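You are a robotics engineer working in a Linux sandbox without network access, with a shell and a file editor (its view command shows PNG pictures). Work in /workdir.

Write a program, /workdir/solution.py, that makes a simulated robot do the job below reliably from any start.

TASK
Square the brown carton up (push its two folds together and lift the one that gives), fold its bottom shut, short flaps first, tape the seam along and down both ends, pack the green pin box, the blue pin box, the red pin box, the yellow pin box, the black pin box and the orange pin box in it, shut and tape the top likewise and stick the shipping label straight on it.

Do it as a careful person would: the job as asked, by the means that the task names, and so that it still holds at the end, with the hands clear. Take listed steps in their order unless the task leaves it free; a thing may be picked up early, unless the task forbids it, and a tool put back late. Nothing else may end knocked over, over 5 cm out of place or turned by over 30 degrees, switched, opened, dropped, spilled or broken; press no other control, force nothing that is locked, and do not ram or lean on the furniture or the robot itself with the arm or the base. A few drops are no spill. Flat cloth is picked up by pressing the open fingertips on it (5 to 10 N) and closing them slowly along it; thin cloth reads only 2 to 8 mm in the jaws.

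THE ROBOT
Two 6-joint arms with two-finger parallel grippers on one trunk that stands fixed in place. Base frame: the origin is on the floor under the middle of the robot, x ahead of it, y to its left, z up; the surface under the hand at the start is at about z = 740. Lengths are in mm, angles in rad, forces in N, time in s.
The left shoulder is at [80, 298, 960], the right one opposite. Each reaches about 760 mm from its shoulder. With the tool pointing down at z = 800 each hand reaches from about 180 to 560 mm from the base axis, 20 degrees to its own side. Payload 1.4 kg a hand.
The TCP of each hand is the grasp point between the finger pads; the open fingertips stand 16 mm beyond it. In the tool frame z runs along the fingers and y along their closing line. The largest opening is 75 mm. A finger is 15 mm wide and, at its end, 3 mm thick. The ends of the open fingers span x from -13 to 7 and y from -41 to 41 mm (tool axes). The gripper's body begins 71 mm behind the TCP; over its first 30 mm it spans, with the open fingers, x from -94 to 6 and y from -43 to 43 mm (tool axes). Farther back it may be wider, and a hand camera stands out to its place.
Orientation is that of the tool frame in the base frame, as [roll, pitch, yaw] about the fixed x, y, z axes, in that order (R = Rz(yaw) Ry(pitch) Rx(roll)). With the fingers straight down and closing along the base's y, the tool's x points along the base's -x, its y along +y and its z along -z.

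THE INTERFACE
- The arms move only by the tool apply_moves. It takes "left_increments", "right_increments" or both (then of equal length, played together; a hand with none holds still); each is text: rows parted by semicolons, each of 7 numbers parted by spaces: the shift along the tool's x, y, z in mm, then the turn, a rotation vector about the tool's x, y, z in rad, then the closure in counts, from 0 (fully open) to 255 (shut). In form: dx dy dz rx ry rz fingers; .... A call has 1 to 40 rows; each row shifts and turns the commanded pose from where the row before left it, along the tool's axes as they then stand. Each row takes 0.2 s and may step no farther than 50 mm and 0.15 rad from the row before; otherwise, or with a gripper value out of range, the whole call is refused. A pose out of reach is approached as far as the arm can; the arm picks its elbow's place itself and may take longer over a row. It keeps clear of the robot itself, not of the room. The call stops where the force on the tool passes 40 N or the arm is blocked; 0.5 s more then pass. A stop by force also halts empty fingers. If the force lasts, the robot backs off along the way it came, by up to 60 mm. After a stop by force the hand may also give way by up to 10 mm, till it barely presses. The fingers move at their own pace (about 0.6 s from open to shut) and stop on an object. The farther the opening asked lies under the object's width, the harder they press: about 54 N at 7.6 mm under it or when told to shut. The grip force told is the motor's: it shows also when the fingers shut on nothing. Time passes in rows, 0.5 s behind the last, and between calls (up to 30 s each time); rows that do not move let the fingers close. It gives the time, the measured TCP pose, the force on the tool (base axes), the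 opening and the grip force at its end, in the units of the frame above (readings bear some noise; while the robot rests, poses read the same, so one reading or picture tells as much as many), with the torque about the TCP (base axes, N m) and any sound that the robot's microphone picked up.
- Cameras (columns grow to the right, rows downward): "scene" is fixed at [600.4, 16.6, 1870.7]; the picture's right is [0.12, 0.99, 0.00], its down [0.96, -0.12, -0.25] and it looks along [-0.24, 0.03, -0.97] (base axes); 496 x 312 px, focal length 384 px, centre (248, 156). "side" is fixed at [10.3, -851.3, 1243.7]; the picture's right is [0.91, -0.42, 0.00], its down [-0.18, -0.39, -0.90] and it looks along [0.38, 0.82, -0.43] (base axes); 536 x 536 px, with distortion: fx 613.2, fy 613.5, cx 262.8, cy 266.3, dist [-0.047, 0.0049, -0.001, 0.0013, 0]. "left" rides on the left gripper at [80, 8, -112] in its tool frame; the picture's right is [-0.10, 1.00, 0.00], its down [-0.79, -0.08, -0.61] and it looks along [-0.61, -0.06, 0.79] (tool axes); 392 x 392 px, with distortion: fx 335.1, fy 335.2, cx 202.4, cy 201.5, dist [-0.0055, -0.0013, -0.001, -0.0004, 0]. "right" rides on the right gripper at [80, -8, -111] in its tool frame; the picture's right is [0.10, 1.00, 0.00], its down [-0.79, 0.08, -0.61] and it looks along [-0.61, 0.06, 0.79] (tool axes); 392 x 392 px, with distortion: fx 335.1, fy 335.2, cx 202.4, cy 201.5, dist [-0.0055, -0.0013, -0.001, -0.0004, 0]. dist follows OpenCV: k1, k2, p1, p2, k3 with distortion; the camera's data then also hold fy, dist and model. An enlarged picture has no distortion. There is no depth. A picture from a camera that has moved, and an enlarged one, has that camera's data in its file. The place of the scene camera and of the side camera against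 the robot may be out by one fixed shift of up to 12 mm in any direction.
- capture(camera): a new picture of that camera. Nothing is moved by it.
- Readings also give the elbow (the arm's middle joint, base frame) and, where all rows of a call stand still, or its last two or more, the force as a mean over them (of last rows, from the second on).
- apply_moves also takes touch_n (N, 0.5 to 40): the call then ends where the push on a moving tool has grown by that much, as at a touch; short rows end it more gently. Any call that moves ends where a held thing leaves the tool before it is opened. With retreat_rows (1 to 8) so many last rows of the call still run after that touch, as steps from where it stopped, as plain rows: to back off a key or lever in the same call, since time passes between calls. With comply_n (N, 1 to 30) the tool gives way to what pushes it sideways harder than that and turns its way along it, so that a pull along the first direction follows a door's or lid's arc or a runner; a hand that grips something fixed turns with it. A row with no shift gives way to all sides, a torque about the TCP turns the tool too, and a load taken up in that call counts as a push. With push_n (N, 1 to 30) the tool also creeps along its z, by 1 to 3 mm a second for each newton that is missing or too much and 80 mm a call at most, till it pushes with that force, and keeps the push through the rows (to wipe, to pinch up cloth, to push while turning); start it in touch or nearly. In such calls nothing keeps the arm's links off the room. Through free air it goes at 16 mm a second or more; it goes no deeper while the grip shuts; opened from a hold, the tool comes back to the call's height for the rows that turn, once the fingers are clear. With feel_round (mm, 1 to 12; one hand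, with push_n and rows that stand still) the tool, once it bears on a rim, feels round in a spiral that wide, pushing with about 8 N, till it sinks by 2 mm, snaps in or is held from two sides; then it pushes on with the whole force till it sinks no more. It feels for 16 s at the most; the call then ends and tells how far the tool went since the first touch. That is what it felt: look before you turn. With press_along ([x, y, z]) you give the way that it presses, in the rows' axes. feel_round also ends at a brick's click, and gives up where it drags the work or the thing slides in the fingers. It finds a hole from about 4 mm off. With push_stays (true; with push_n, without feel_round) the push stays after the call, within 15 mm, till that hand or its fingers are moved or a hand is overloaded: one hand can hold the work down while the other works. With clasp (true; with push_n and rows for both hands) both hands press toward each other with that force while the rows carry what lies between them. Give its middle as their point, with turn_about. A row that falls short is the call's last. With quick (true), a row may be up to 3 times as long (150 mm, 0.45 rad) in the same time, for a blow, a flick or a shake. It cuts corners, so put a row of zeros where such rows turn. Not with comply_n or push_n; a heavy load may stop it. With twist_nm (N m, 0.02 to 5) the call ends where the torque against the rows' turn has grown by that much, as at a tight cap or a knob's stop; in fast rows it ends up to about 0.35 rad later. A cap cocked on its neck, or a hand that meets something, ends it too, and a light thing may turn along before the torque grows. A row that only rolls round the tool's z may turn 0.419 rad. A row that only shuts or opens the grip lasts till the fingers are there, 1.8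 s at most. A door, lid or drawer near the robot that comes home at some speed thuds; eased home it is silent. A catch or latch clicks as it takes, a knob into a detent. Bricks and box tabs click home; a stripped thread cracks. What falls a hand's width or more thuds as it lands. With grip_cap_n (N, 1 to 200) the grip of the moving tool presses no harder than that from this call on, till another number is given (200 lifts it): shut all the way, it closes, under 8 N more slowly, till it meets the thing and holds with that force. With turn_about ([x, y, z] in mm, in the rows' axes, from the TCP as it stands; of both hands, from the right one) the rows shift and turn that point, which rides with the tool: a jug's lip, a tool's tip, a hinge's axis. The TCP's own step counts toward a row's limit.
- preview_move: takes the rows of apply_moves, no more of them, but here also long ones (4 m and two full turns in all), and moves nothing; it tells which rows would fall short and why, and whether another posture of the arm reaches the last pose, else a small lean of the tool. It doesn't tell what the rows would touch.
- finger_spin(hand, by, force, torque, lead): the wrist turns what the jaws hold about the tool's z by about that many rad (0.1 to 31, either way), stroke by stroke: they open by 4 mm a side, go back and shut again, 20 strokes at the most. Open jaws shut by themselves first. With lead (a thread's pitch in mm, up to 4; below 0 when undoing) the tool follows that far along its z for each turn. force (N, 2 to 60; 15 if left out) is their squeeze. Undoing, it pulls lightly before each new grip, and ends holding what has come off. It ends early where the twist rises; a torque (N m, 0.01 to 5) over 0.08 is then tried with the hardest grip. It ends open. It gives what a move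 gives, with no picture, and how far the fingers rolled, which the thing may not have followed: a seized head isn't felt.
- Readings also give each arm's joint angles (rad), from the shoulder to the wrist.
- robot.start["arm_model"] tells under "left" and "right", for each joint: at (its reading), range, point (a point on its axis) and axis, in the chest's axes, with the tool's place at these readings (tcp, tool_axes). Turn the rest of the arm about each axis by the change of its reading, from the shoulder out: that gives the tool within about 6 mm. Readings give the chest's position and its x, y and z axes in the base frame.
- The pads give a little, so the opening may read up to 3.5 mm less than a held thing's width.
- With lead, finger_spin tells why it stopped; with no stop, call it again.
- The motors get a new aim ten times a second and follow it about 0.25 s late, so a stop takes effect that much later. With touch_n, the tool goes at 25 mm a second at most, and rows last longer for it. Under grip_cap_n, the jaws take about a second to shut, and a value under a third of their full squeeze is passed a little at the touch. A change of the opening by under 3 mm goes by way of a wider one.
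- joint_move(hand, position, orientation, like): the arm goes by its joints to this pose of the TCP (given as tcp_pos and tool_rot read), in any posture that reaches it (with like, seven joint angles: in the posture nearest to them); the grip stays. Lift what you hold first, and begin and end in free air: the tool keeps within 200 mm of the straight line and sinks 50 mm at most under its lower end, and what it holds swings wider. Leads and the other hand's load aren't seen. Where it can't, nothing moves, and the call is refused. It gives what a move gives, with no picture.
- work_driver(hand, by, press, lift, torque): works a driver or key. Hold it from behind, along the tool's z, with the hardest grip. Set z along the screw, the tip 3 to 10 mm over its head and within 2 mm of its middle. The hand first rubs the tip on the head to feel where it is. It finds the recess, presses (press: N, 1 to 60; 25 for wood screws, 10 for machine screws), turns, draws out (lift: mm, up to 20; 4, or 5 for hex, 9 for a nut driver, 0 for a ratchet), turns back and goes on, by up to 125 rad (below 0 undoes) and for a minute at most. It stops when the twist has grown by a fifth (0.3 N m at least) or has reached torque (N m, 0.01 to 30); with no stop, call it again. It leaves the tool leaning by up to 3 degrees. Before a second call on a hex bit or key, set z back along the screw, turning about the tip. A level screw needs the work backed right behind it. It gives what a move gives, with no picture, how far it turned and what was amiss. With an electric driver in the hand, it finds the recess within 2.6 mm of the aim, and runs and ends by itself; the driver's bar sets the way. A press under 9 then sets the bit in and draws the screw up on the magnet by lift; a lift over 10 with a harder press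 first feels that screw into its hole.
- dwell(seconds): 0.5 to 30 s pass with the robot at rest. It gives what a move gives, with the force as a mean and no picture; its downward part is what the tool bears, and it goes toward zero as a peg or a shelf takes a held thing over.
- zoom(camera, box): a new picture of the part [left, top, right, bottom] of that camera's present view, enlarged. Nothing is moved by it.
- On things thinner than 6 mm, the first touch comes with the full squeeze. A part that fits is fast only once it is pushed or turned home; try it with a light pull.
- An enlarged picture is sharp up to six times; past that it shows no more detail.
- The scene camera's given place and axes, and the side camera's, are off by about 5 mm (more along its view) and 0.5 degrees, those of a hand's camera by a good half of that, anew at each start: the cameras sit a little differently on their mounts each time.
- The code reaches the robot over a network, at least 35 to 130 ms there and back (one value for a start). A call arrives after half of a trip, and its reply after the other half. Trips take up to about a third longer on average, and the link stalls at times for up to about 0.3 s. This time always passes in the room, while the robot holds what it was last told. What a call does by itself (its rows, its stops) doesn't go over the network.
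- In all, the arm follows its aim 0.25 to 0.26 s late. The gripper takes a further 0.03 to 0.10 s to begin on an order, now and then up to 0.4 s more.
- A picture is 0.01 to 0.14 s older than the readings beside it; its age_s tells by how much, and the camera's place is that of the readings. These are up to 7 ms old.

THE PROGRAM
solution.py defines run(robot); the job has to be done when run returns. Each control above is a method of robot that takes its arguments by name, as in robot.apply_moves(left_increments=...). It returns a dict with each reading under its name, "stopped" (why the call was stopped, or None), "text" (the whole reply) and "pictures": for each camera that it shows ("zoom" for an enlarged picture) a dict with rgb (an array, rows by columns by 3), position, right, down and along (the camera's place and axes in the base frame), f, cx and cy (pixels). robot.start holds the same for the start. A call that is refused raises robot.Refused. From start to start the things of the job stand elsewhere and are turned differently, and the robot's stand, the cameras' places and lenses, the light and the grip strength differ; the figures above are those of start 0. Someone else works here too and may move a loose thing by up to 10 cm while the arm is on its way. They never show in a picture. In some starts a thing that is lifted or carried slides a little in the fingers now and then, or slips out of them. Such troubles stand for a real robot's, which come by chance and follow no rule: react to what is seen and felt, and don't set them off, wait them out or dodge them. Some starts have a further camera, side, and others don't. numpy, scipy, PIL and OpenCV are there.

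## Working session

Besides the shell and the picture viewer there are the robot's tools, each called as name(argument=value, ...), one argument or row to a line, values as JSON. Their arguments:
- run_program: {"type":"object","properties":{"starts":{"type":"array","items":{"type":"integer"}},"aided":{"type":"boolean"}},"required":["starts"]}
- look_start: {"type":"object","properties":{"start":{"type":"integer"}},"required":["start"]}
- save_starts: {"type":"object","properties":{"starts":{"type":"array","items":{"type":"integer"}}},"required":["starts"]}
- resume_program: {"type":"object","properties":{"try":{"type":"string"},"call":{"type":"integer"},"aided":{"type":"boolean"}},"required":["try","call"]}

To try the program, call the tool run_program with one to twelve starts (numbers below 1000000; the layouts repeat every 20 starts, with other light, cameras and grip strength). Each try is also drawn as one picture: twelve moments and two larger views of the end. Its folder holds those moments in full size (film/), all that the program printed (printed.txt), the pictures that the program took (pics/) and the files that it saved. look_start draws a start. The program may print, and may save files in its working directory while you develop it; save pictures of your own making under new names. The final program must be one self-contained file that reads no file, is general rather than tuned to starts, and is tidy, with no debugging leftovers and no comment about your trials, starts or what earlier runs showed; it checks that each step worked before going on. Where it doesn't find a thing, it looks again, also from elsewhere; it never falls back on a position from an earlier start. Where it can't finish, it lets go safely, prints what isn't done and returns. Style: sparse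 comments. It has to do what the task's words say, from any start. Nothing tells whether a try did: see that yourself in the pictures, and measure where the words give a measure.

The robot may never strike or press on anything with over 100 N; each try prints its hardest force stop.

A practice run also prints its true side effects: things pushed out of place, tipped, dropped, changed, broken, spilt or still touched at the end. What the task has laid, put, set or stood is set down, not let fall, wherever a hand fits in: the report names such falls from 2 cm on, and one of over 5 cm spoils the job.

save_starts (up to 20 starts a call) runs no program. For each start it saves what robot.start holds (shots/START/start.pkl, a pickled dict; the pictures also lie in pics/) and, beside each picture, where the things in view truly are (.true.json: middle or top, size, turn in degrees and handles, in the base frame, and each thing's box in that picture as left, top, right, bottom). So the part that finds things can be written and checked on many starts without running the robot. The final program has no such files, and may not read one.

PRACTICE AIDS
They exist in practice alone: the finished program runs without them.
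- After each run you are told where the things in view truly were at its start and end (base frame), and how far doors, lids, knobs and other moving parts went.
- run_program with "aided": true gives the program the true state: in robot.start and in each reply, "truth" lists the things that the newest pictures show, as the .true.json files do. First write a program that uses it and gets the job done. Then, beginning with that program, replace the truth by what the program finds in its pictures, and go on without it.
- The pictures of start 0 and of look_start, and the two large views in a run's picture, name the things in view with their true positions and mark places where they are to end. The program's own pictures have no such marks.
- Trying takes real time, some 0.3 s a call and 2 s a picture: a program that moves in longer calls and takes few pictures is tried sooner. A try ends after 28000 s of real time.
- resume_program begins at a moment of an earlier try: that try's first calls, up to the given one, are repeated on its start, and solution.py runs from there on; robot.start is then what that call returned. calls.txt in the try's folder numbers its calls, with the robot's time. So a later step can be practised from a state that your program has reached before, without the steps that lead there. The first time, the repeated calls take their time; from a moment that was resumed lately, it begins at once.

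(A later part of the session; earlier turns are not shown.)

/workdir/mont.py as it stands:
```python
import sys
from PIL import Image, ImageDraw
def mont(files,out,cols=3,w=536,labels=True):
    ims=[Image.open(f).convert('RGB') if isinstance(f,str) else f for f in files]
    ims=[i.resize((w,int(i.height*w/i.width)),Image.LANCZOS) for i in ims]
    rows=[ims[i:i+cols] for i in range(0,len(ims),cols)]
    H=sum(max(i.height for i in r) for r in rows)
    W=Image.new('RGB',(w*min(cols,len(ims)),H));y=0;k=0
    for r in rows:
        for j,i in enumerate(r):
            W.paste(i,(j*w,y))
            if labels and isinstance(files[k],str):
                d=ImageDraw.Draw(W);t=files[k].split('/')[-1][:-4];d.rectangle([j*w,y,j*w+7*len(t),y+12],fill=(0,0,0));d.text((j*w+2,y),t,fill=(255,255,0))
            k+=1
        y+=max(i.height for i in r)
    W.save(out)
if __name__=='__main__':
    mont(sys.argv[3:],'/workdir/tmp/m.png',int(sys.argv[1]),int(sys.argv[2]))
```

```bash
cd /workdir; sed -n 1,520p src/g_carton.py
```

```text
# Heights over the table: the long flaps' hinge when the carton stands on its open flaps, and when upright.
HINGE_INVERTED, HINGE_UPRIGHT = 177.0, 99.0


def top_edges(z):
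    return oblong(-82, 82, -112, 112, z)


def rim_edges(z):
    return [(*edge, name) for edge, name in zip(top_edges(z), ("right", "left", "near", "far"))]


def tube_edges(angle):
    """The opened carton on its long wall, the short walls at this angle."""
    v, z = -160 * math.cos(rad(angle)), 160 * math.sin(rad(angle)) + 8
    return (oblong(-128, 128, v - 111, v + 111, z) + [(u, u, v - 110, v + 110, z) for u in (-48, 48)]
            + [(-128, 128, 112, 112, 5)] * (angle < 70))


def ajar_edges(hinge):
    """The long flaps lean in by any angle."""
    return top_edges(hinge) + [(u, u, -110, 110, hinge + 80 * math.cos(a), name) for a in rad(np.arange(0, 60, 3))
                               for name, u in (("far", 82 - 80 * math.sin(a)), ("near", 80 * math.sin(a) - 82))]


def creased_edges(angles):
    """Bottom up, each short flap folded in by one of these angles."""
    return (rim_edges(256)[2:] + top_edges(176)[:2]
            + [(-78, 78, *[s * (111 - 80 * math.sin(a))] * 2, 176 + 80 * math.cos(a), name)
               for s, name in ((1, "left"), (-1, "right")) for a in rad(angles)])


SQUARED = tube_edges(80)
INVERTED_OPEN, INVERTED_SHUT = rim_edges(256), top_edges(HINGE_INVERTED + 3)
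CREASED, HALF_CREASED = creased_edges((60, 75, 87, 98, 108)), creased_edges((5, 14, 23, 32, 42))
ON_ITS_SIDE = oblong(-118, 61, -112, 112, 165) + [(-38, -38, -110, 110, 165)]
UPRIGHT_OPEN, UPRIGHT_SHUT = rim_edges(179), top_edges(HINGE_UPRIGHT + 3)
# Until its short flaps are folded in, the standing tube may be out of square by this much.
SKEWS = rad(np.arange(-9, 28, 3))


class Carton(Gun):
    """self.carton lies on the table under the carton's middle, y along its length."""

    def set_carton(self, C, edges):
        *plan, height = bounds(edges)
        self.carton, self.blocks["carton"] = C, [block(C, *plan, 0, height)]

    def locate(self, *shapes, busy=None, least=0.22):
        """Finds the carton from its edges, first turned as it should be; returns the shape that fits best."""
        self.set_carton(self.carton, shapes[0])
        self.park(*(arm for arm in (self.L, self.R) if arm is not busy))
        middle, fits = at(self.carton, 150 * Z), []
        looks = [(110, 9, None, 0.07), (125, 36, None, 0), (125, 36, self.R, 0), (125, 36, self.L, 0)]
        for reach, turn, eye, more in [(30, 9, None, 0), (60, 18, None, 0)] if busy else looks:
            view = self.view_from(eye, middle, 330) if eye else self.scene_view(middle, 235 + 2.5 * turn)
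            if eye:
                self.park(eye)
            for shape in shapes:
                loose = shape is INVERTED_OPEN or shape is HALF_CREASED
                score, C, skew = fit_carton(view, shape, self.carton, reach, turn, SKEWS if loose else [0])
                fits.append((score - 0.06 * loose, C, skew, shape))
            score, C, skew, shape = max(fits, key=lambda fit: fit[0])
            self.note("locate", shapes.index(shape), [f[0] for f in fits], deg(skew), C, view, shape)
            if score > least + more:
                self.set_carton(C, shape)
                self.skew = skew
                return shape
        raise Failed("the carton was not found as it should stand")

    def look_for_flat(self, reach):
        self.park(self.L, self.R)
        score, self.carton = find_flat([self.scene_view(at(self.carton, [0, -80, 0]), 270 + reach / 2)], self.carton, reach)
        self.note("flat", score, self.carton)
        self.blocks["carton"] = flat_blocks(self.carton)

    def slide_flat(self):
        """Draws the flat carton, with two fingertips pressed on it, to where both folds are free."""
        for slack in (6, 12, 20):
            self.look_for_flat(110)
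            here, there = self.carton, self.squaring_spot(slack)
            if there is here:
                return

            def pressing(option, F, z=9.0):
                return F @ tip([option[1], -80, z], option[2] * X - Z, -X)

            option, _ = best_of(itertools.product((self.R, self.L), (0, 35), (0.2, 0.5, 0.8)), lambda o, floor: self.ease(
                o[0], [pressing(o, F, z) for F in (here, there) for z in (35, 70)], ("arm",), floor))
            arm = option[0]
            arm.fingers = 0
            self.travel({arm: pressing(option, here, 70)})
            self.move({arm: pressing(option, here, 25)})
            self.settle(arm)
            arm.push(-6 * Z)
            self.move({arm: pressing(option, here)}, step=6, rest=1)
            arm.push(3 * unit(there[:3, 3] - here[:3, 3] + 1e-3 * X) - 6 * Z)
            self.move({arm: pressing(option, there)}, step=6, turn=0.03, rest=2)
            arm.push()
            self.move({arm: [pressing(option, there, z) for z in (9, 70)]}, step=20)
            self.carton = there
        self.look_for_flat(60)

    def square(self):
        angles = (80, 62, 54, 46, 38, 30, 22)
        tubes = [tube_edges(a) for a in angles]
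        self.angle = 0

        def step(attempt):
            if self.angle:
                self.angle = angles[tubes.index(self.locate(*tubes, least=0.18))]
                self.to_left_fold()
            else:
                self.slide_flat()
                self.open_flat(*((38, 27), (44, 29), (33, 29), (38, 31))[attempt % 4])
            self.break_in()
            self.locate(SQUARED, least=0.22)

        self.persist(step, 7)

    def to_left_fold(self):
        L = self.L
        L.fingers = 255
        self.travel({L: self.at_left_fold(135, 70)})
        self.move({L: self.at_left_fold(126, 18)})
        self.settle(L)
        self.move({L: [self.at_left_fold(v, self.low) for v in (124, 114)]}, step=5)

    def at_left_fold(self, v, z, tilt=38):
        return self.carton @ tip([20, v, z], vec(0.1, -math.tan(rad(tilt)), -1), -X)

    def open_flat(self, tilt, force):
        """Pushes the folds together and lifts the right one; the left hand stays at its fold."""
        L, R, F = self.L, self.R, self.carton
        v = F[:3, 1]

        def left(y, z):
            return self.at_left_fold(y, z, tilt)

        def right(y, z):
            return F @ tip([15, y, z], vec(0.3, -0.05, -1), -X)

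        def arc(angle):
            a = rad(angle)
            return right(-110 - 162 * math.cos(a) - 3 * math.sin(a), max(160 * math.sin(a) - 8, 0))

        def squeeze(f, angle=0.0):
            a = rad(0.42 * angle)
            L.push(-v * f * math.cos(a))
            R.push(f * (v * math.cos(a) - Z * math.sin(a)), vec(0, 0, 10))

        L.fingers = R.fingers = 255
        self.travel({L: left(126, 70), R: right(-286, 70)})
        self.move({L: left(126, 18), R: right(-286, 18)})
        self.settle(L, R)
        self.move({L: left(126, -3), R: right(-286, -3)}, step=5, rest=2)
        self.low, lift = L.where(F)[2] - 3, R.where(F)[2] + 3
        self.move({L: [left(y, self.low + up) for y, up in ((126, 9), (116, 5.5), (104, 4.5))],
                   R: [right(y, lift + up) for y, up in ((-286, 2), (-276, 0), (-264, 0))]}, step=5, rest=1)
        ends = L.where(F)[1], R.where(F)[1]
        self.note("met", L.where(F), R.where(F), L.force, R.force)
        need(abs(ends[0] - ends[1] - 381) < 8, "the fingers are not at the carton's folds")
        F = self.carton = shifted(F, (np.mean(ends) + 81) * v)
        for f in (6, 12, 17):
            squeeze(f)
            self.move({L: left(112, self.low), R: right(-272, lift)}, step=3, rest=1)
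            span = np.linalg.norm(L.where(F) - R.where(F))
            need(span > 368, "a finger slipped over the carton's fold")
        self.note("squeezed", self.low, lift, L.where(F), R.where(F), L.force, R.force)
        squeeze(force)
        self.move({L: L.aim, R: [right(-271, lift + 16), right(-270, lift + 30), right(-263, lift + 55)]}, step=3.5)
        self.note("lifted", span - np.linalg.norm(L.where(F) - R.where(F)), L.where(F), R.where(F), L.force, R.force)
        if not self.gave_way(span):
            L.push()
            R.push()
            self.move({L: left(114, self.low), R: right(-274, lift + 8)}, step=8)
            self.move({L: left(128, 8), R: right(-288, lift + 8)})
            raise Failed("the flat carton did not open")
        self.angle = 28
        for angle, f in ((27, 15), (33, 10), (45, 5), (60, 4), (75, 4), (95, 4)):
            squeeze(f, angle)
            self.move({L: L.aim, R: arc(angle)}, step=9)
        self.note("upright", L.where(F), R.where(F))
        shift = L.where(F)[1] - 110
        L.push()
        R.push()
        self.move({L: left(113 + shift, self.low), R: [arc(a) for a in range(90, 19, -10)]}, step=15)
        self.move({R: shifted(R.aim, 25 * (Z - v))})
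        self.set_carton(shifted(F, (shift - 2) * v), tube_edges(30))

    def gave_way(self, span):
        return span - np.linalg.norm(self.L.where(self.carton) - self.R.where(self.carton)) > 4.5

    def break_in(self):
        """Takes the raised fold between the right fingers and bends the creases well past square."""
        L, R, F = self.L, self.R, self.carton
        v, corner, inner = F[:3, 1], vec(0, -22, 2), vec(0, 22, 14)

        def arc(angle, tilt, up=0.0, out=0.0):
            a = rad(angle)
            place = [15, -111 - 160 * math.cos(a) - 3 * math.sin(a) - out, 160 * math.sin(a) + 6 + up]
            return F @ pose(axes(vec(0.2, math.tan(rad(tilt)), -1), -X), place) @ pose(None, -corner)

        R.fingers = counts(44)
        self.travel({R: arc(self.angle, 30, 45, 25)})
        self.settle(R, tolerance=3, tries=1)
        self.move({R: arc(self.angle, 30, -12, 16)}, step=15)
        for angle, up in zip(np.linspace(self.angle, 80, 5), (-12, -7, -3, 0, 0)):
            a, f = rad(0.42 * angle), np.interp(angle, [30, 80], [6, 2])
            L.push(-v * f * math.cos(a))
            R.push(f * (v * math.cos(a) - Z * math.sin(a)), corner)
            self.move({L: self.at_left_fold(112, self.low), R: arc(angle, 30, up)}, step=8)
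        L.push()
        R.push(v - 8 * Z, inner)
        self.move({L: self.at_left_fold(114, self.low), R: arc(86, 22)}, step=4, rest=2)
        self.note("top", L.where(F), R.where(F, corner), R.force)
        self.move({L: [self.at_left_fold(130, 20), self.at_left_fold(175, 90), self.at_left_fold(300, 190, 20)]}, step=25)
        for angle, down in ((100, 8), (115, 6), (130, 3), (140, 1)):
            R.push(v * (angle < 120) - down * Z, inner)
            self.move({R: [arc(angle - less, 22) for less in (10, 5, 0)]}, step=11, rest=2 * (angle == 140))
            self.note("past", angle, R.where(F, corner) - at(inv(F) @ R.aim, corner), R.force)
        bottomed = R.where(F, corner)[2] - at(inv(F) @ R.aim, corner)[2] > 4
        R.push()
        self.move({R: [arc(a, 26, 4) for a in range(140, 69, -10)]}, step=15, rest=1)
        self.move({R: shifted(R.aim, 50 * Z - 40 * v)})
        self.carton = shifted(F, 12 * v)
        need(bottomed, "the carton's fold slipped from the fingers")

    def carry(self, path, rigid):
        """Clasps the end walls between the fingertips, at the first frame of a path, and follows the path.

        Unless rigid, the hands may roll on their tips on the way."""
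        arms, shares = (self.L, self.R), np.linspace(0, 1, len(path))

        def hand(arm, option, M, out=0.0, up=0.0):
            lean, pitch, roll = rad(option)
            R = ry(-pitch) @ axes(arm.side * Y * math.cos(lean) - Z * math.sin(lean), -X) @ rz(roll)
            return shifted(M @ tip([0, -arm.side * (113 + out), 0], R[:, 2], R[:, 0]), up * Z)

        def choose(arm, ends, frames, near):
            def worth(option, floor):
                poses = [hand(arm, option, M, *away) for M in ends for away in ((22,), (36, 30))]
                cost = abs(np.subtract(option, near)) @ [0.005, 0.003 * (not rigid), 0.005]
                return self.ease(arm, poses + [hand(arm, option, M) for M in frames], ("arm", "carton"), floor + cost) - cost

            leans, rolls = ((35, 27, 45, 55, 20), (0,)) if rigid else ((68, 60, 50), (0, -25, 25))
            option, ease = best_of(itertools.product(leans, range(-20, 91, 5), rolls), worth)
            self.note("clasp", option, ease)
            return np.array(option)

        self.L.fingers = self.R.fingers = 255
        if rigid:
            first = last = {arm: choose(arm, [path[0], path[-1]], path, (35, 70, 0)) for arm in arms}
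        else:
            first = {arm: choose(arm, path[:1], path[:1], (60, 35, 0)) for arm in arms}
            last = {arm: choose(arm, path[-1:], path[-1:], first[arm]) for arm in arms}

        def hands(k, *away):
            return {arm: hand(arm, first[arm] + shares[k] * (last[arm] - first[arm]), path[k], *away) for arm in arms}

        def press(k, f):
            for arm in arms:
                arm.push(path[k][:3, 1] * arm.side * f + 0.6 * Z * (rigid and f > 0))

        self.travel(hands(0, 36, 30))
        self.move(hands(0, 22))
        self.settle(*arms)
        press(0, 6)
        self.move(hands(0), step=5, rest=2)
        self.note("clasped", *(arm.where(path[0]) for arm in arms))
        if not self.clasping(path[0]):
            press(0, 0)
            self.move(hands(0, 22), step=7)
            raise Failed("the hands did not meet the carton's ends")
        for k in range(1, len(path)):
            press(k, 6)
            self.move(hands(k), step=14, turn=0.09, rest=2 * (k == len(path) - 1))
            self.note("way", k, *(arm.where(path[k]) for arm in arms), *(path[k][:3, :3].T @ arm.force for arm in arms),
                      *(deg(path[k][:3, :3].T @ rotvec(arm.now[:3, :3] @ arm.aim[:3, :3].T)) for arm in arms))
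        self.note("carried", *(arm.where(path[-1]) for arm in arms))
        press(-1, 0)
        self.move(hands(-1, 22), step=7)
        self.move(hands(-1, 36, 30))
        for arm in arms:
            arm.push()

    def clasping(self, M):
        left, right = self.L.where(M)[1], self.R.where(M)[1]
        return abs(left - right - 227) < 13 and abs(left + right) < 24

    def slide_to(self, goal, height):
        self.carry([blend(self.carton, goal, s) @ pose(None, [-15, 0, height]) for s in np.linspace(0, 1, 5)], False)
        self.carton = goal

    def turn_over(self, held_at, clear, rests_at):
        """A quarter turn about the length; the end that faced the robot comes on top. Heights are of the clasp."""
        start, spot = self.carton @ pose(None, held_at), self.middle_spot
        up = level(min(spot[0, 3], 340), spot[1, 3], TABLE + clear)
        end = shifted(spot, rests_at * Z) @ pose(ry(math.pi / 2))
        path = [start, shifted(start, 30 * Z), up] + [up @ pose(ry(rad(a))) for a in (30, 60, 90)]
        self.carry(path + [shifted(end, 18 * Z), end], True)
        self.carton = spot

    def draw_to(self, goal, shape, slack=1):
        """Slides the open carton over the table by one of its long flaps."""
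        def step(attempt):
            self.locate(shape)
            for k in range(3):
                far, turn = gap_between(self.carton, goal)
                if far < slack * (7 + 3 * k) and turn < slack * rad(3 + k):
                    return
                self.draw(goal, shape[0][4])
                self.locate(shape)

        self.persist(step)

    def draw(self, goal, rim):
        L = self.L
        path = [blend(self.carton, goal, s) for s in np.linspace(0, 1, 5)]

        def pinching(option, C, up=0.0):
            u, v, lean = option
            return C @ tip([u, v, rim - 22 + up], rx(-rad(lean)) @ -Z, Y)

        def worth(option, floor):
            poses = [pinching(option, C, up) for C, up in [(path[0], 42), (path[-1], 60)] + [(C, 0) for C in path]]
            cost = option[1] / 400 + 0.4 * (option[0] < 0) + 0.1 * (option[2] > 40)
            return self.ease(L, poses, ("arm", "carton"), floor + cost) - cost

        option, ease = best_of(itertools.product((81.5, -81.5), (0, 40, 80), (35, 20, 50)), worth)
        self.note("clasp", option, ease)
        L.fingers = counts(40)
        self.travel({L: pinching(option, path[0], 42)})
        self.settle(L)
        self.move({L: pinching(option, path[0])}, step=15)
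        self.grip(L, 0)
        self.note("drawing", L.gap)
        need(self.holds(L, 3, 2), "the fingers missed the flap")
        self.move({L: [pinching(option, C) for C in path]}, step=14, turn=0.07, rest=2)
        self.settle(L, tries=2)
        self.grip(L, 40)
        self.move({L: pinching(option, goal, 60)})
        self.carton = goal

    def tip_up(self):
        """Pinches the near flap of the top wall and tips the open tube onto its far end."""
        C, spot = self.carton, self.standing_spot

        def tilted(angle, up=22.0):
            a, F = rad(angle), blend(C, shifted(spot, 8 * Y), angle / 90)
            F[0, 3] = np.interp(angle, [0, 12, 45, 90], [C[0, 3], max(C[0, 3], 335), max(spot[0, 3], 340), spot[0, 3]])
            return F @ pose(ry(a), (128 * math.sin(a) + 82 * math.cos(a) + up) * Z) @ pose(None, -82 * Z)

        def pinching(option, F, bend):
            arm, v, yaw, _ = option
            way = rz(arm.side * rad(yaw))
            return F @ pose(ry(rad(bend)), [-48, v - 28, 162]) @ tip([-50, 0, 0], way[:, 0], -arm.side * way[:, 1])

        def way_in(option):
            T = pinching(option, C, option[3])
            return [shifted(T @ pose(None, -back * Z), up * Z) for back, up in ((50, 15), (34, -7), (0, -7), (0, 0))]

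        def way_up(option):
            return [pinching(option, tilted(*t), 6) for t in (
                (option[3] - 4, 12), (35,), (50,), (65,), (80,), (90,), (90, 2))]

        def worth(option, floor):
            arm, cost, poses = option[0], option[3] / 60 + abs(option[1]) / 600, way_in(option)
            ease = min(0.8, outside(placed(poses[2], HULL[HULL[:, 2] < -50]), self.blocks["carton"]) / 10)
            if ease > floor + cost:
                ease = min(ease, self.ease(arm, poses + way_up(option), ("arm", "carton"), floor + cost))
            return ease - cost

        self.L.fingers = self.R.fingers = 0
        option, ease = best_of(itertools.product(
            (self.R, self.L), (0, 30, -30, 60, -60), (30, 45, 20), (20, 25, 30, 35)), worth)
        arm, poses = option[0], way_in(option)
        self.note("clasp", arm.name, option[1:], ease)
        self.travel({arm: poses[0]})
        self.settle(arm)
        self.move({arm: poses[1:]}, step=12)
        self.grip(arm, 0)
        self.note("drawing", arm.gap)
        need(self.holds(arm, 3, 2), "the fingers missed the flap")
        arm.push(Z)
        for k, T in enumerate(way_up(option)):
            self.move({arm: T}, step=14, turn=0.07)
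            self.note("way", k, arm.gap, at(inv(T), arm.now[:3, 3]), arm.force)
        arm.push()
        self.move({arm: pinching(option, tilted(90, 0), 0)}, rest=2)
        self.note("carried", arm.gap)
        need(self.holds(arm, 3, 2), "the flap slipped from the fingers")
        self.grip(arm, 40)
        self.move({arm: shifted(arm.aim @ pose(None, -40 * Z), 30 * Z)})
        self.set_carton(spot, INVERTED_OPEN)

    def true_up(self):
        """Pinches both long flaps of the standing tube and slides its walls square."""
        arms, shares = (self.L, self.R), np.linspace(0, 1, 5)
        path = [(blend(self.carton, self.standing_spot, s), (1 - 1.05 * s) * self.skew) for s in shares]

        def pinching(arm, option, k, up=0.0):
            (u, (v, lean), pitch), (C, skew) = option, path[k]
            way = ry(-rad(pitch)) @ rx(arm.side * rad(lean))
            return C @ tip(at(skewed(skew), [u, -arm.side * v, 234 + up]), way @ -Z, way @ Y * -arm.side)

        def choose(arm, u):
            def worth(option, floor):
                cost = abs(option[1][1] - 35) / 200 + option[2] / 40
                poses = [pinching(arm, option, *place) for place in ((0, 40), (0,), (-1,), (-1, 45))]
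                return self.ease(arm, poses, ("arm", "carton"), floor + cost) - cost

            return best_of(itertools.product([u], ((70, 35), (85, 20), (55, 50), (35, 60)), (0, 7, 14)), worth)

        def hands(k, up=0.0):
            return {arm: pinching(arm, chosen[arm][0], k, up) for arm in arms}

        chosen, ease = best_of([{arm: choose(arm, arm.side * u) for arm in arms} for u in (81.5, -81.5)],
                               lambda pair, _: min(worth for _, worth in pair.values()))
        self.note("clasp", list(chosen.values()), ease)
        self.L.fingers = self.R.fingers = counts(44)
        self.travel(hands(0, 40))
        self.settle(*arms)
        self.move(hands(0), step=15)
        self.grip(arms, 0)
        self.note("drawing", self.L.gap, self.R.gap)
        need(all(self.holds(arm, 3, 2) for arm in arms), "the fingers missed a long flap")
        self.move({arm: [hands(k)[arm] for k in range(len(path))] for arm in arms}, step=8, turn=0.05, rest=2)
        self.settle(*arms, tries=2)
        self.grip(arms, 44)
        self.move(hands(-1, 45))
        self.set_carton(self.standing_spot, INVERTED_OPEN)

    def stand_inverted(self):
        def step(attempt):
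            if not attempt or self.locate(SQUARED, INVERTED_OPEN) is SQUARED:
                self.tip_up()
                self.locate(INVERTED_OPEN)

        self.persist(step)

    def stand_upright(self):
        """From where it stands on its open flaps, by two quarter turns."""
        def to_middle(_):
            self.locate(INVERTED_SHUT)
            self.slide_to(self.middle_spot, 150)

        def first_turn(attempt):
            if self.locate(INVERTED_SHUT, *[ON_ITS_SIDE][:attempt]) is INVERTED_SHUT:
                self.turn_over(118 * Z, 170, 81)
                self.locate(ON_ITS_SIDE)

        def second_turn(attempt):
            if not attempt or self.locate(ON_ITS_SIDE, UPRIGHT_OPEN) is ON_ITS_SIDE:
                self.turn_over(vec(-12, 0, 83), 145, 71)
                self.locate(UPRIGHT_OPEN)

        for step in (to_middle, first_turn, second_turn):
            self.persist(step)

    def fold_bottom_shorts(self):
        def step(attempt):
            if attempt:
                self.locate(HALF_CREASED, CREASED)
            for _ in range(3):
                if abs(self.skew) > rad(3.5) or gap_between(self.carton, self.standing_spot)[0] > 40:
                    self.true_up()
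                    self.locate(*[HALF_CREASED, CREASED] if attempt else [INVERTED_OPEN])
            self.crease_shorts()
            need(self.locate(CREASED, INVERTED_OPEN) is CREASED, "the short flaps do not stay down")

        self.persist(step)

    def crease_shorts(self):
        """Folds both short flaps right in and pinches their creases, so that they stay down."""
        arms = self.L, self.R
        M = shifted(self.carton, (HINGE_INVERTED - 4) * Z)

        def hand(arm, pitch, y, z):
            """y and z: the inner fingertip. The hands lean apart."""
            way = rx(arm.side * rad(np.interp(z, [-25, 10], [4, 9]))) @ ry(-rad(pitch))
            return M @ tip(vec(0.9 * pitch - 40, -arm.side * y, z) - 37.5 * arm.side * way[:, 1], way @ -Z, -X)

        pitches = {arm: best_of((8, 14, 20), lambda p, _: self.ease(
            arm, [hand(arm, p, y, z) for y, z in ((145, 62), (46, 35), (46, -25))], ("arm", "carton")))[0] for arm in arms}

        def hands(*places):
            return {arm: [hand(arm, pitches[arm], *p) for p in places] for arm in arms}

        self.L.fingers = self.R.fingers = 0
        self.travel({arm: p[0] for arm, p in hands((145, 62)).items()})
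        self.settle(*arms)
        self.move(hands((122, 62)), step=12)
        for a, b in ((0, 40), (40, 80)):
            for arm in arms:
                arm.push(M[:3, :3] @ rx(-arm.side * rad(b - 20)) @ (3 * arm.side * Y))
            self.move(hands(*[(110 + 7 * math.cos(t) - 62 * math.sin(t), 62 * math.cos(t) + 3 * math.sin(t))
                              for t in rad(np.linspace(a, b, 4))]), step=8)
            self.note("shorts", b)
        for arm in arms:
            arm.push(-3 * Z)
        self.move(hands((46, 3), (48, -25), (58, -26)), step=10, rest=2)
        self.grip(arms, 8)
        self.hold(*arms)
        self.note("creased", self.L.gap, self.R.gap)
        self.grip(arms, 75)
        for arm in arms:
            arm.push()
        self.move(hands((48, -25), (46, 30), (145, 45)))

    def on_far_flap(self, hinge, angle, lean, opening, radius, out, v, along=None):
        """The left hand, its outer finger on the far long flap; lean is the hand's own angle about the hinge."""
        flap, hand = ry(-rad(angle)), ry(-rad(lean))
        place = vec(80, v, hinge) + flap @ vec(3 + out, 0, radius) - opening / 2 * hand[:, 0]
        return self.carton @ tip(place, -hand[:, 2] - (along or np.interp(v, [40, 85], [0.7, 0.45])) * Y, Y)

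    def near_flap_hand(self, hinge, v, backing):
        """Gives poses of the right hand on the near long flap, leaning so that it clears that flap and the robot."""
```

```bash
cd /workdir; rm -f tmp/m.png; cd runs/061_start73; python3 ../../mont.py 4 350 pics/501_zoom.png pics/512_zoom.png pics/528_zoom.png pics/539_zoom.png pics/553_zoom.png pics/565_zoom.png pics/578_zoom.png pics/593_zoom.png film/08_818s.png film/09_959s.png film/10_1188s.png pics/764_zoom.png; ls tmp 2>/dev/null; cd ../..; ls -la tmp/m.png; awk 'NR>455 && NR<522' runs/061_start73/calls.txt | awk '{printf "%s:%s:%s ",$1,$2,substr($4,1,1)}'; sed -n 1,157p src/h_tape.py
```

```text
-rw-r--r-- 1 agent agent 1323599 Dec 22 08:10 tmp/m.png
456:804.2:a 457:805.0:a 458:805.7:a 459:806.7:a 460:807.6:a 461:812.8:a 462:812.9:z 463:818.5:a 464:819.2:a 465:820.0:a 466:820.7:a 467:821.7:a 468:824.3:a 469:826.3:a 470:827.3:a 471:828.2:a 472:829.0:j 473:833.6:a 474:835.0:a 475:835.7:j 476:839.6:a 477:839.7:z 478:845.2:a 479:846.0:a 480:847.1:a 481:848.1:a 482:850.0:a 483:851.0:a 484:851.9:a 485:852.9:a 486:853.9:a 487:859.0:a 488:859.1:z 489:864.8:a 490:865.6:a 491:866.5:a 492:869.1:a 493:871.7:a 494:872.8:a 495:873.8:a 496:874.5:j 497:879.1:a 498:880.5:a 499:881.3:j 500:885.5:a 501:885.5:z 502:891.1:a 503:891.8:a 504:892.6:a 505:893.8:a 506:894.7:a 507:896.7:a 508:897.5:a 509:898.2:a 510:899.2:a 511:900.1:a 512:905.3:a 513:905.4:z 514:910.8:a 515:911.5:a 516:912.3:a 517:913.4:a 518:914.4:a 519:916.4:a 520:917.1:a 521:917.9:a 

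TAIL, END_LEAN = 52.0, 52.0
ON_WALL, ON_TOP, IN_AIR = vec(0.5, 0, 0.6), vec(0.5, 0.6, 0), vec(0.6, 0.6, 0.6)


class Taping(Carton):
    def gun_on(self, top, s, h, lean):
        """The tool with the gun's roller s along the seam and h over the top, the handle leaning forward."""
        lean = rad(lean)
        nose, back = -(Z * math.cos(lean) + Y * math.sin(lean)), Z * math.sin(lean) - Y * math.cos(lean)
        return self.carton @ pose(np.column_stack([nose, back, np.cross(nose, back)]), [0, s, top + h]) @ self.grasp

    def roll(self, s, h, lean, force=(0, 0), free=IN_AIR, **options):
        """Moves the roller, pressing along and up; what it lags by in the free directions is added to the next move."""
        R, C, roller = self.R, self.carton, inv(self.grasp)[:3, 3]
        R.push(C[:3, :3] @ vec(0, *force), roller)
        self.move({R: shifted(self.gun_on(self.top, s, h, lean), C[:3, :3] @ self.lag)}, **{"step": 6, **options})
        place = R.where(C, roller) - self.top * Z
        self.lag = np.clip(self.lag + free * (vec(0, s, h) - place), -14, 14)
        self.note("roll", s, h, place, self.lag, self.heard.count("rip"))
        return place

    def pinning(self, poses):
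        """Where the left fingertips can press on the far flap while the gun passes these poses."""
        L, R = self.L, self.R
        passing = np.vstack([R.balls(R.ik(T)) for T in poses])
        passing[np.arange(len(passing)) % (len(passing) // len(poses)) > 27, 3] -= 30

        def hand(option, up=0.0):
            v, inward, along, turn = option
            return self.carton @ tip([62, v, self.top + up], vec(-inward, -along, -1), rz(rad(turn)) @ Y)

        def worth(option, floor):
            value = min(1.0, min(L.margin(hand(option, up)) for up in (0, 30)) / 0.12)
            if value > floor:
                value = min(value, (between(L.balls(L.ik(hand(option))), passing) - 15) / 45)
            return min(value, self.ease(L, [hand(option, up) for up in (0, 34)], ("arm", "carton"), floor)) if value > floor else value

        option, ease = best_of(itertools.product((20, -20, 55, -60, 90), (0.5, 0.8, 1.1, 1.5, 1.9), (0.4, 0.8, 0, 1.3, -0.3),
                                                 (0, 45, -45, -90, 90)), worth)
        self.note("clasp", option, ease)
        return hand(option), hand(option, 30)

    def pin(self):
        """The left hand makes way for the gun and holds the carton down by its far edge."""
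        L = self.L
        L.push()
        self.move({L: shifted(L.aim, self.carton[:3, :3] @ vec(0, 15, 22))}, step=12)
        L.fingers = 255
        pin, over = self.pinning([self.gun_on(self.top, *e) for e in (
            (-55, 12, 14), (0, 12, 20), (50, 12, 32), (105, 12, END_LEAN), (128, 5, END_LEAN), (128, -TAIL, END_LEAN),
            (133, -TAIL, 36))])
        self.travel({L: over})
        self.move({L: pin}, step=10)
        L.push(-22 * Z)
        self.move({L: pin}, rest=2)

    def start_strip(self):
        """Feels for the top, then lays tape up the right end wall and onto the seam. Corners are passed unloaded."""
        R = self.R
        self.lag = np.zeros(3)
        R.push()
        self.travel({R: self.gun_on(self.top, -100, 70, 12)})
        self.move({R: self.gun_on(self.top, -92, 26, 12)})
        self.settle(R)
        self.roll(-92, 12, 12, (0, -1.5), ON_TOP, step=4, rest=1)
        above = self.roll(-92, 12, 12, (0, -2), ON_TOP, rest=1)[2] - 11.5
        need(abs(above) < 12, "the roller did not meet the flaps")
        self.grasp = shifted(self.grasp, -above * X)
        for s, h in ((-100, 28), (-145, 20), (-145, -TAIL)):
            self.roll(s, h, 12, step=14, free=IN_AIR * (h < 0))
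        self.heard = ""
        self.roll(-127, -TAIL, 12, free=ON_WALL)
        self.lag[1] = 0
        wall = self.roll(-125, -TAIL, 12, (6.5, 0), ON_WALL, rest=3)[1]
        self.carton = shifted(self.carton, (wall + 123.5) * self.carton[:3, 1])
        self.roll(-125, -38, 12, (6.5, 1.5), ON_WALL, step=4)
        self.heard = self.heard.replace("snap", "")
        for h in (-25, -13):
            self.roll(-125, h, 12, (6.5, 1.5), ON_WALL, step=4)
        self.note("wall")
        for s, h, force, free in ((-125, -13, (3, 0.7), ON_WALL), (-125, -13, (0.3, 0), ON_WALL), (-124, 6, (0, 0), ON_WALL),
                                  (-114, 15, (0, 0), IN_AIR), (-104, 15, (0, 0), IN_AIR)):
            self.roll(s, h, 12, force, free)
        self.lag[2] = 0
        self.roll(-104, 12, 12, (0, -2), ON_TOP)
        self.roll(-104, 12, 12, (0, -6.5), ON_TOP, rest=2)
        for s in (-80, -55):
            self.roll(s, 12, 12, (1, -6.5), ON_TOP)
        need("snap" not in self.heard and self.heard.count("rip") > 2, "the tape did not take")

    def end_strip(self):
        """Runs on along the seam and down the left end wall, and tips the blade onto the tape."""
        for s, lean in ((-15, 18), (25, 26), (55, 38), (80, 50), (93, END_LEAN), (103, END_LEAN)):
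            self.roll(s, 12, lean, (0.9, -6.5), ON_TOP, step=7)
        self.note("laid")
        for s, h, force, free in ((103, 12, (0.4, -3), ON_TOP), (103, 12, (0, -0.3), ON_TOP), (120, 12, (0, 0), ON_TOP),
                                  (130, 2, (0, 0), IN_AIR), (130, -10, (0, 0), IN_AIR)):
            self.roll(s, h, END_LEAN, force, free)
        self.lag[1] = 0
        self.roll(127, -10, END_LEAN, (-2, 0), ON_WALL)
        self.roll(127, -10, END_LEAN, (-6.5, 0), ON_WALL, rest=2)
        for h in (-26, -42):
            self.roll(127, h, END_LEAN, (-6.5, -1.3), ON_WALL, step=4)
        whole = "snap" not in self.heard and self.heard.count("rip") > 10
        self.heard = ""
        self.roll(127, -TAIL - 2, END_LEAN, (-6.5, -1.3), ON_WALL, step=4)
        self.note("down")
        for lean in (42, 36, 30):
            if "snap" not in self.heard or lean == 42:
                self.roll(127, -TAIL, lean, (-4, 0), ON_WALL, turn=0.05, rest=2)
        whole &= "snap" in self.heard
        self.roll(138, -TAIL, 36)
        self.roll(150, -10, 22, step=14)
        self.roll(150, 60, 5, step=20)
        self.R.push()
        self.note("ended", whole)
        need(whole, "the tape did not come off in one piece")

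    def tape(self, top):
        """The left hand is holding both long flaps down."""
        L, self.top = self.L, top
        self.take_gun([self.taping_grasp])
        self.start_strip()
        self.note("started")
        self.pin()
        self.end_strip()
        L.push()
        self.move({L: shifted(L.aim, 30 * Z)})
        self.park(L)

    def seal(self, hinge, v, shape, shut):
        """Shuts the flaps and tapes them; after a mishap it goes on from the flaps that are bent by then."""
        self.bent = False

        def step(_):
            if self.bent:
                self.locate(ajar_edges(hinge))
                if max(np.divide(gap_between(self.carton, self.work_spot), (22, rad(9)))) > 1:
                    self.slide_to(self.work_spot, hinge - 30)
                    self.locate(ajar_edges(hinge))
                self.shut_longs(hinge, v, False)
            else:
                self.draw_to(self.work_spot, shape)
                shut()
            self.check_shut(hinge)
            self.tape(hinge + 3)

        self.persist(step, 7)
        self.put_gun_down()

    def seal_bottom(self):
        self.seal(HINGE_INVERTED, 40, CREASED, self.shut_bottom)

    def seal_top(self):
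        self.seal(HINGE_UPRIGHT, 85, UPRIGHT_OPEN, self.shut_top)
```

View /workdir/tmp/m.png

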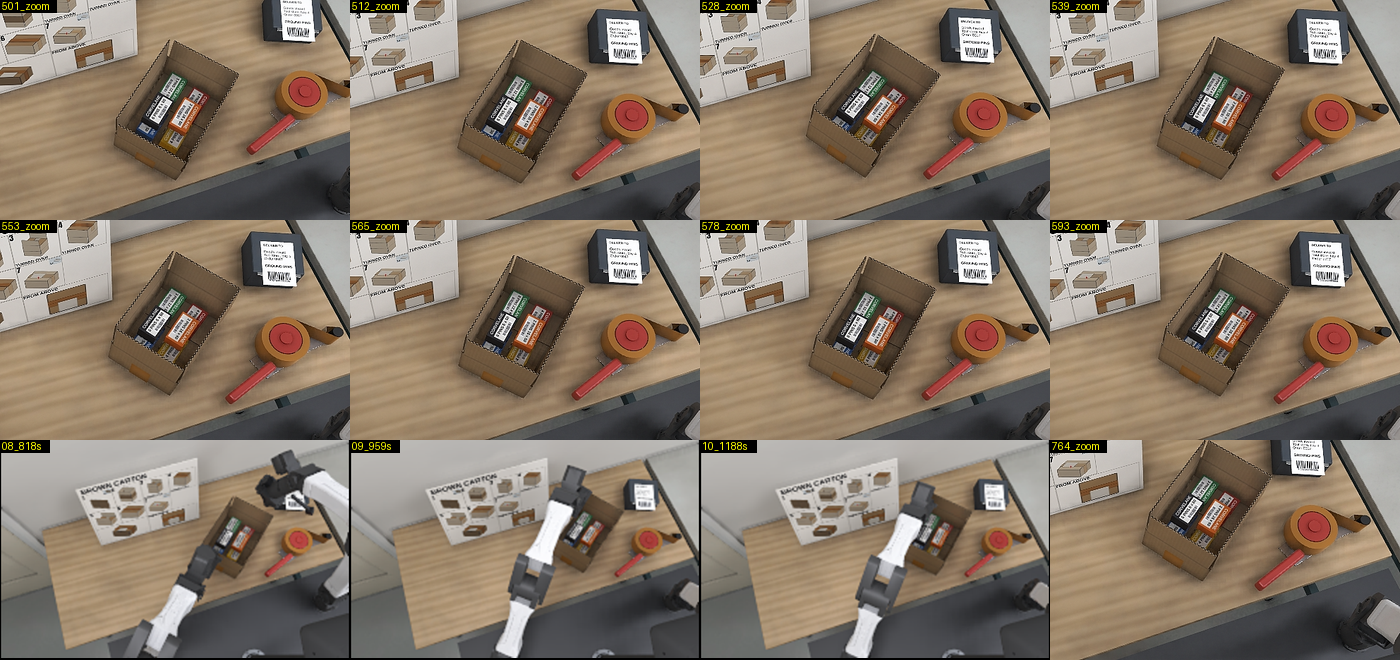

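```bash
cd /workdir; for k in 40 42 44 46 50 51 53 54 55 56 59; do echo "== $k"; awk '/CHECKPOINT stand_upright/{p=1} p&&/ shorts /{print; exit} p&&/(locate|clasp|drawing|STOP)/{print}' runs/059_start$k/log.txt | sed -e 's/from.*>//' | cut -c1-150 | tail -9; done
```

```text
== 40
642s #376 locate 0 (0.50) 0.00 <371,-14,740|45.5>  C[428, 44, 790] yaw-45 tilt90
675s #398 locate 0 (0.49) 0.00 <369,-16,740|45.8>  C[425, 43, 790] yaw-45 tilt90
706s #419 clasp restage orange 1.00 1.00 
731s #439 locate 0 (0.49) 0.00 <369,-16,740|45.6>  C[425, 43, 790] yaw-45 tilt90
762s #460 locate 0 (0.48) 0.00 <367,-19,740|45.8>  C[425, 43, 790] yaw-45 tilt90
762s #460 clasp (81.50,0,35) 1.00 
770s #465 drawing 2.40 
781s #472 locate 0 (0.50) 0.00 <384,-111,740|40.3>  C[448, -56, 790] yaw-50 tilt90
795s #479 shorts [36.0 49.4 104.8] [-30.0 -51.3 102.5] 
== 42
860s #519 locate 0 (0.49) 0.00 <340,-42,740|38.8>  C[405, 8, 790] yaw-51 tilt90 gun[174, -513, 769] yaw-5 tilt0
906s #551 locate 0 (0.48) 0.00 <340,-41,740|38.7>  C[405, 8, 790] yaw-51 tilt90 gun[174, -513, 769] yaw-5 tilt0
950s #582 locate 0 (0.50) 0.00 <340,-41,740|38.7>  C[405, 8, 790] yaw-51 tilt90 gun[174, -513, 769] yaw-5 tilt0
984s #604 locate 0 (0.48) 0.00 <340,-43,740|38.6>  C[404, 8, 790] yaw-51 tilt90 gun[174, -513, 769] yaw-5 tilt0
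1015s #622 locate 0 (0.50) 0.00 <339,-42,740|38.6>  C[404, 8, 790] yaw-51 tilt90 gun[174, -513, 769] yaw-5 tilt0
1015s #622 clasp (81.50,0,35) 1.00 
1023s #627 drawing 2.50 
1036s #634 locate 0 (0.49) 0.00 <354,-144,740|32.2>  C[425, -103, 790] yaw-58 tilt90 backW=92 gun[174, -513, 769] yaw-5 tilt0 rightW=88
1050s #641 shorts [32.9 45.8 105.6] [-31.8 -45.4 99.1] 
== 44
845s #482 locate 0 (0.45) 0.00 <329,-51,740|37.7>  C[396, -8, 790] yaw-54 tilt90 gun[173, -543, 769] yaw-16 tilt0
876s #502 locate 0 (0.46) 0.00 <328,-51,740|37.9>  C[396, -8, 790] yaw-54 tilt90 gun[173, -543, 769] yaw-16 tilt0
909s #521 clasp restage orange 1.00 1.00 
932s #539 locate 0 (0.50) 0.00 <331,-51,740|38.6>  C[397, -7, 790] yaw-53 tilt90 gun[173, -543, 769] yaw-16 tilt0
966s #561 locate 0 (0.53) 0.00 <330,-51,740|38.4>  C[397, -7, 790] yaw-53 tilt90 gun[173, -543, 769] yaw-16 tilt0
966s #561 clasp (81.50,0,35) 1.00 
975s #567 drawing 2.30 
988s #574 locate 0 (0.52) 0.00 <343,-157,740|29.2>  C[419, -123, 790] yaw-61 tilt90 backW=92 gun[173, -543, 769] yaw-16 tilt0 rightW=88
1001s #579 shorts [33.8 49.1 106.7] [-32.9 -47.4 98.3] 
== 46
848s #538 locate 0 (0.36) 0.00 <339,-55,740|39.6>  C[401, 1, 790] yaw-50 tilt90 gun[509, -591, 769] yaw-95 tilt0
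879s #558 locate 0 (0.42) 0.00 <339,-56,740|39.6>  C[400, 0, 790] yaw-50 tilt90 gun[509, -591, 769] yaw-95 tilt0
879s #558 clasp (81.50,0,35) 1.00 
887s #562 drawing 2.60 
899s #569 locate 0 (0.44) 0.00 <362,-140,740|33.3>  C[431, -90, 790] yaw-56 tilt90 backW=92 gun[509, -591, 769] yaw-95 tilt0 rightW=88
899s #569 clasp (81.50,0,35) 1.00 
908s #574 drawing 2.70 
919s #581 locate 0 (0.41) 0.00 <358,-145,740|33.4>  C[427, -96, 790] yaw-56 tilt90 backW=92 gun[509, -591, 769] yaw-95 tilt0 rightW=88
932s #587 shorts [32.5 52.5 105.5] [-32.1 -47.8 97.8] 
== 50
669s #406 locate 0 (0.33) 0.00 <337,-46,740|38.0>  C[402, 10, 790] yaw-52 tilt90 gun[190, -558, 769] yaw34 tilt0
706s #430 locate 0 (0.38) 0.00 <334,-48,740|38.3>  C[400, 8, 790] yaw-52 tilt90 gun[190, -558, 769] yaw34 tilt0
738s #451 locate 0 (0.35) 0.00 <333,-49,740|38.0>  C[398, 7, 790] yaw-52 tilt90 gun[190, -558, 769] yaw34 tilt0
770s #472 locate 0 (0.40) 0.00 <333,-48,740|38.4>  C[398, 7, 790] yaw-52 tilt90 gun[190, -558, 769] yaw34 tilt0
804s #493 locate 0 (0.45) 0.00 <334,-48,740|38.0>  C[398, 7, 790] yaw-52 tilt90 gun[190, -558, 769] yaw34 tilt0
804s #493 clasp (81.50,0,35) 1.00 
812s #499 drawing 2.80 
824s #506 locate 0 (0.42) 0.00 <354,-144,740|32.7>  C[425, -93, 790] yaw-57 tilt90 backW=92 gun[190, -558, 769] yaw34 tilt0 rightW=88
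837s #512 shorts [34.8 48.7 103.1] [-31.9 -48.4 97.9] 
== 51
757s #453 locate 0 (0.48) 0.00 <372,-18,740|48.1>  C[429, 42, 790] yaw-44 tilt90
   STOP 461 stopped in row 8 (left hand): the held thing left the tool; the comman [-0.4, 0.0, 0.1] [0.3, 0.4, 0.0]
778s #471 locate 0 (0.47) 0.00 <371,-17,740|46.1>  C[429, 42, 790] yaw-44 tilt90
812s #493 locate 0 (0.52) 0.00 <370,-19,740|46.3>  C[429, 42, 790] yaw-44 tilt90
845s #512 locate 0 (0.49) 0.00 <370,-19,740|46.4>  C[429, 42, 790] yaw-44 tilt90
845s #512 clasp (81.50,0,35) 1.00 
852s #516 drawing 2.60 
864s #523 locate 0 (0.47) 0.00 <387,-107,740|40.3>  C[452, -53, 790] yaw-50 tilt90
879s #530 shorts [35.4 47.6 107.2] [-30.0 -50.2 102.3] 
== 53
514s #290 locate 0 (0.45) 0.00 <319,-38,740|0.8>  C[405, -33, 790] yaw-90 tilt90 gun[313, -329, 769] yaw-65 tilt0
514s #290 clasp (81.50,0,35) 1.00 
524s #294 drawing 2.60 
536s #301 locate 0 (0.45) 0.00 <335,-46,740|38.5>  C[402, 8, 790] yaw-52 tilt90 gun[313, -329, 769] yaw-65 tilt0
536s #303 locate 0 (0.46) 0.00 <335,-46,740|38.3>  C[402, 8, 790] yaw-52 tilt90 gun[313, -329, 769] yaw-65 tilt0
569s #322 locate 0 (0.47) 0.00 <337,-47,740|37.8>  C[405, 6, 790] yaw-52 tilt90 gun[313, -329, 769] yaw-65 tilt0
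   STOP 330 stopped in row 30 (left hand): the held thing left the tool; the comma [-1.1, 0.3, 0.5] [-0.8, -0.2, 0.3]
== 54
655s #397 locate 0 (0.51) 0.00 <336,-50,740|37.9>  C[401, 10, 790] yaw-52 tilt90
688s #417 locate 0 (0.50) 0.00 <331,-52,740|38.5>  C[396, 9, 790] yaw-52 tilt90
720s #440 locate 0 (0.51) 0.00 <332,-52,740|38.8>  C[396, 9, 790] yaw-51 tilt90
751s #461 locate 0 (0.50) 0.00 <333,-51,740|38.8>  C[396, 10, 790] yaw-51 tilt90
788s #482 locate 0 (0.46) 0.00 <330,-53,740|40.6>  C[395, 10, 790] yaw-51 tilt90
788s #482 clasp (81.50,0,35) 1.00 
796s #486 drawing 2.60 
807s #493 locate 0 (0.51) 0.00 <363,-130,740|35.2>  C[433, -70, 790] yaw-55 tilt90 backW=92
820s #498 shorts [32.8 52.2 102.2] [-31.1 -50.6 102.2] 
== 55
== 56
== 59
533s #298 drawing 2.50 
546s #305 locate 0 (0.46) 0.00 <354,-31,740|41.6>  C[421, 23, 790] yaw-48 tilt90
546s #307 locate 0 (0.45) 0.00 <354,-31,740|41.8>  C[421, 23, 790] yaw-48 tilt90
579s #326 locate 0 (0.46) 0.00 <357,-33,740|40.9>  C[426, 21, 790] yaw-49 tilt90
614s #346 locate 0 (0.45) 0.00 <357,-32,740|40.9>  C[426, 21, 790] yaw-49 tilt90
652s #367 locate 0 (0.44) 0.00 <357,-40,740|41.5>  C[422, 18, 790] yaw-48 tilt90
690s #388 clasp restage black 1.00 1.00 
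716s #409 locate 0 (0.44) 0.00 <351,-39,740|41.6>  C[418, 16, 790] yaw-48 tilt90
   STOP 420 stopped in row 16 (left hand): the held thing left the tool; the comma [0.2, -0.1, 0.1] [0.7, 0.3, -0.5]
```

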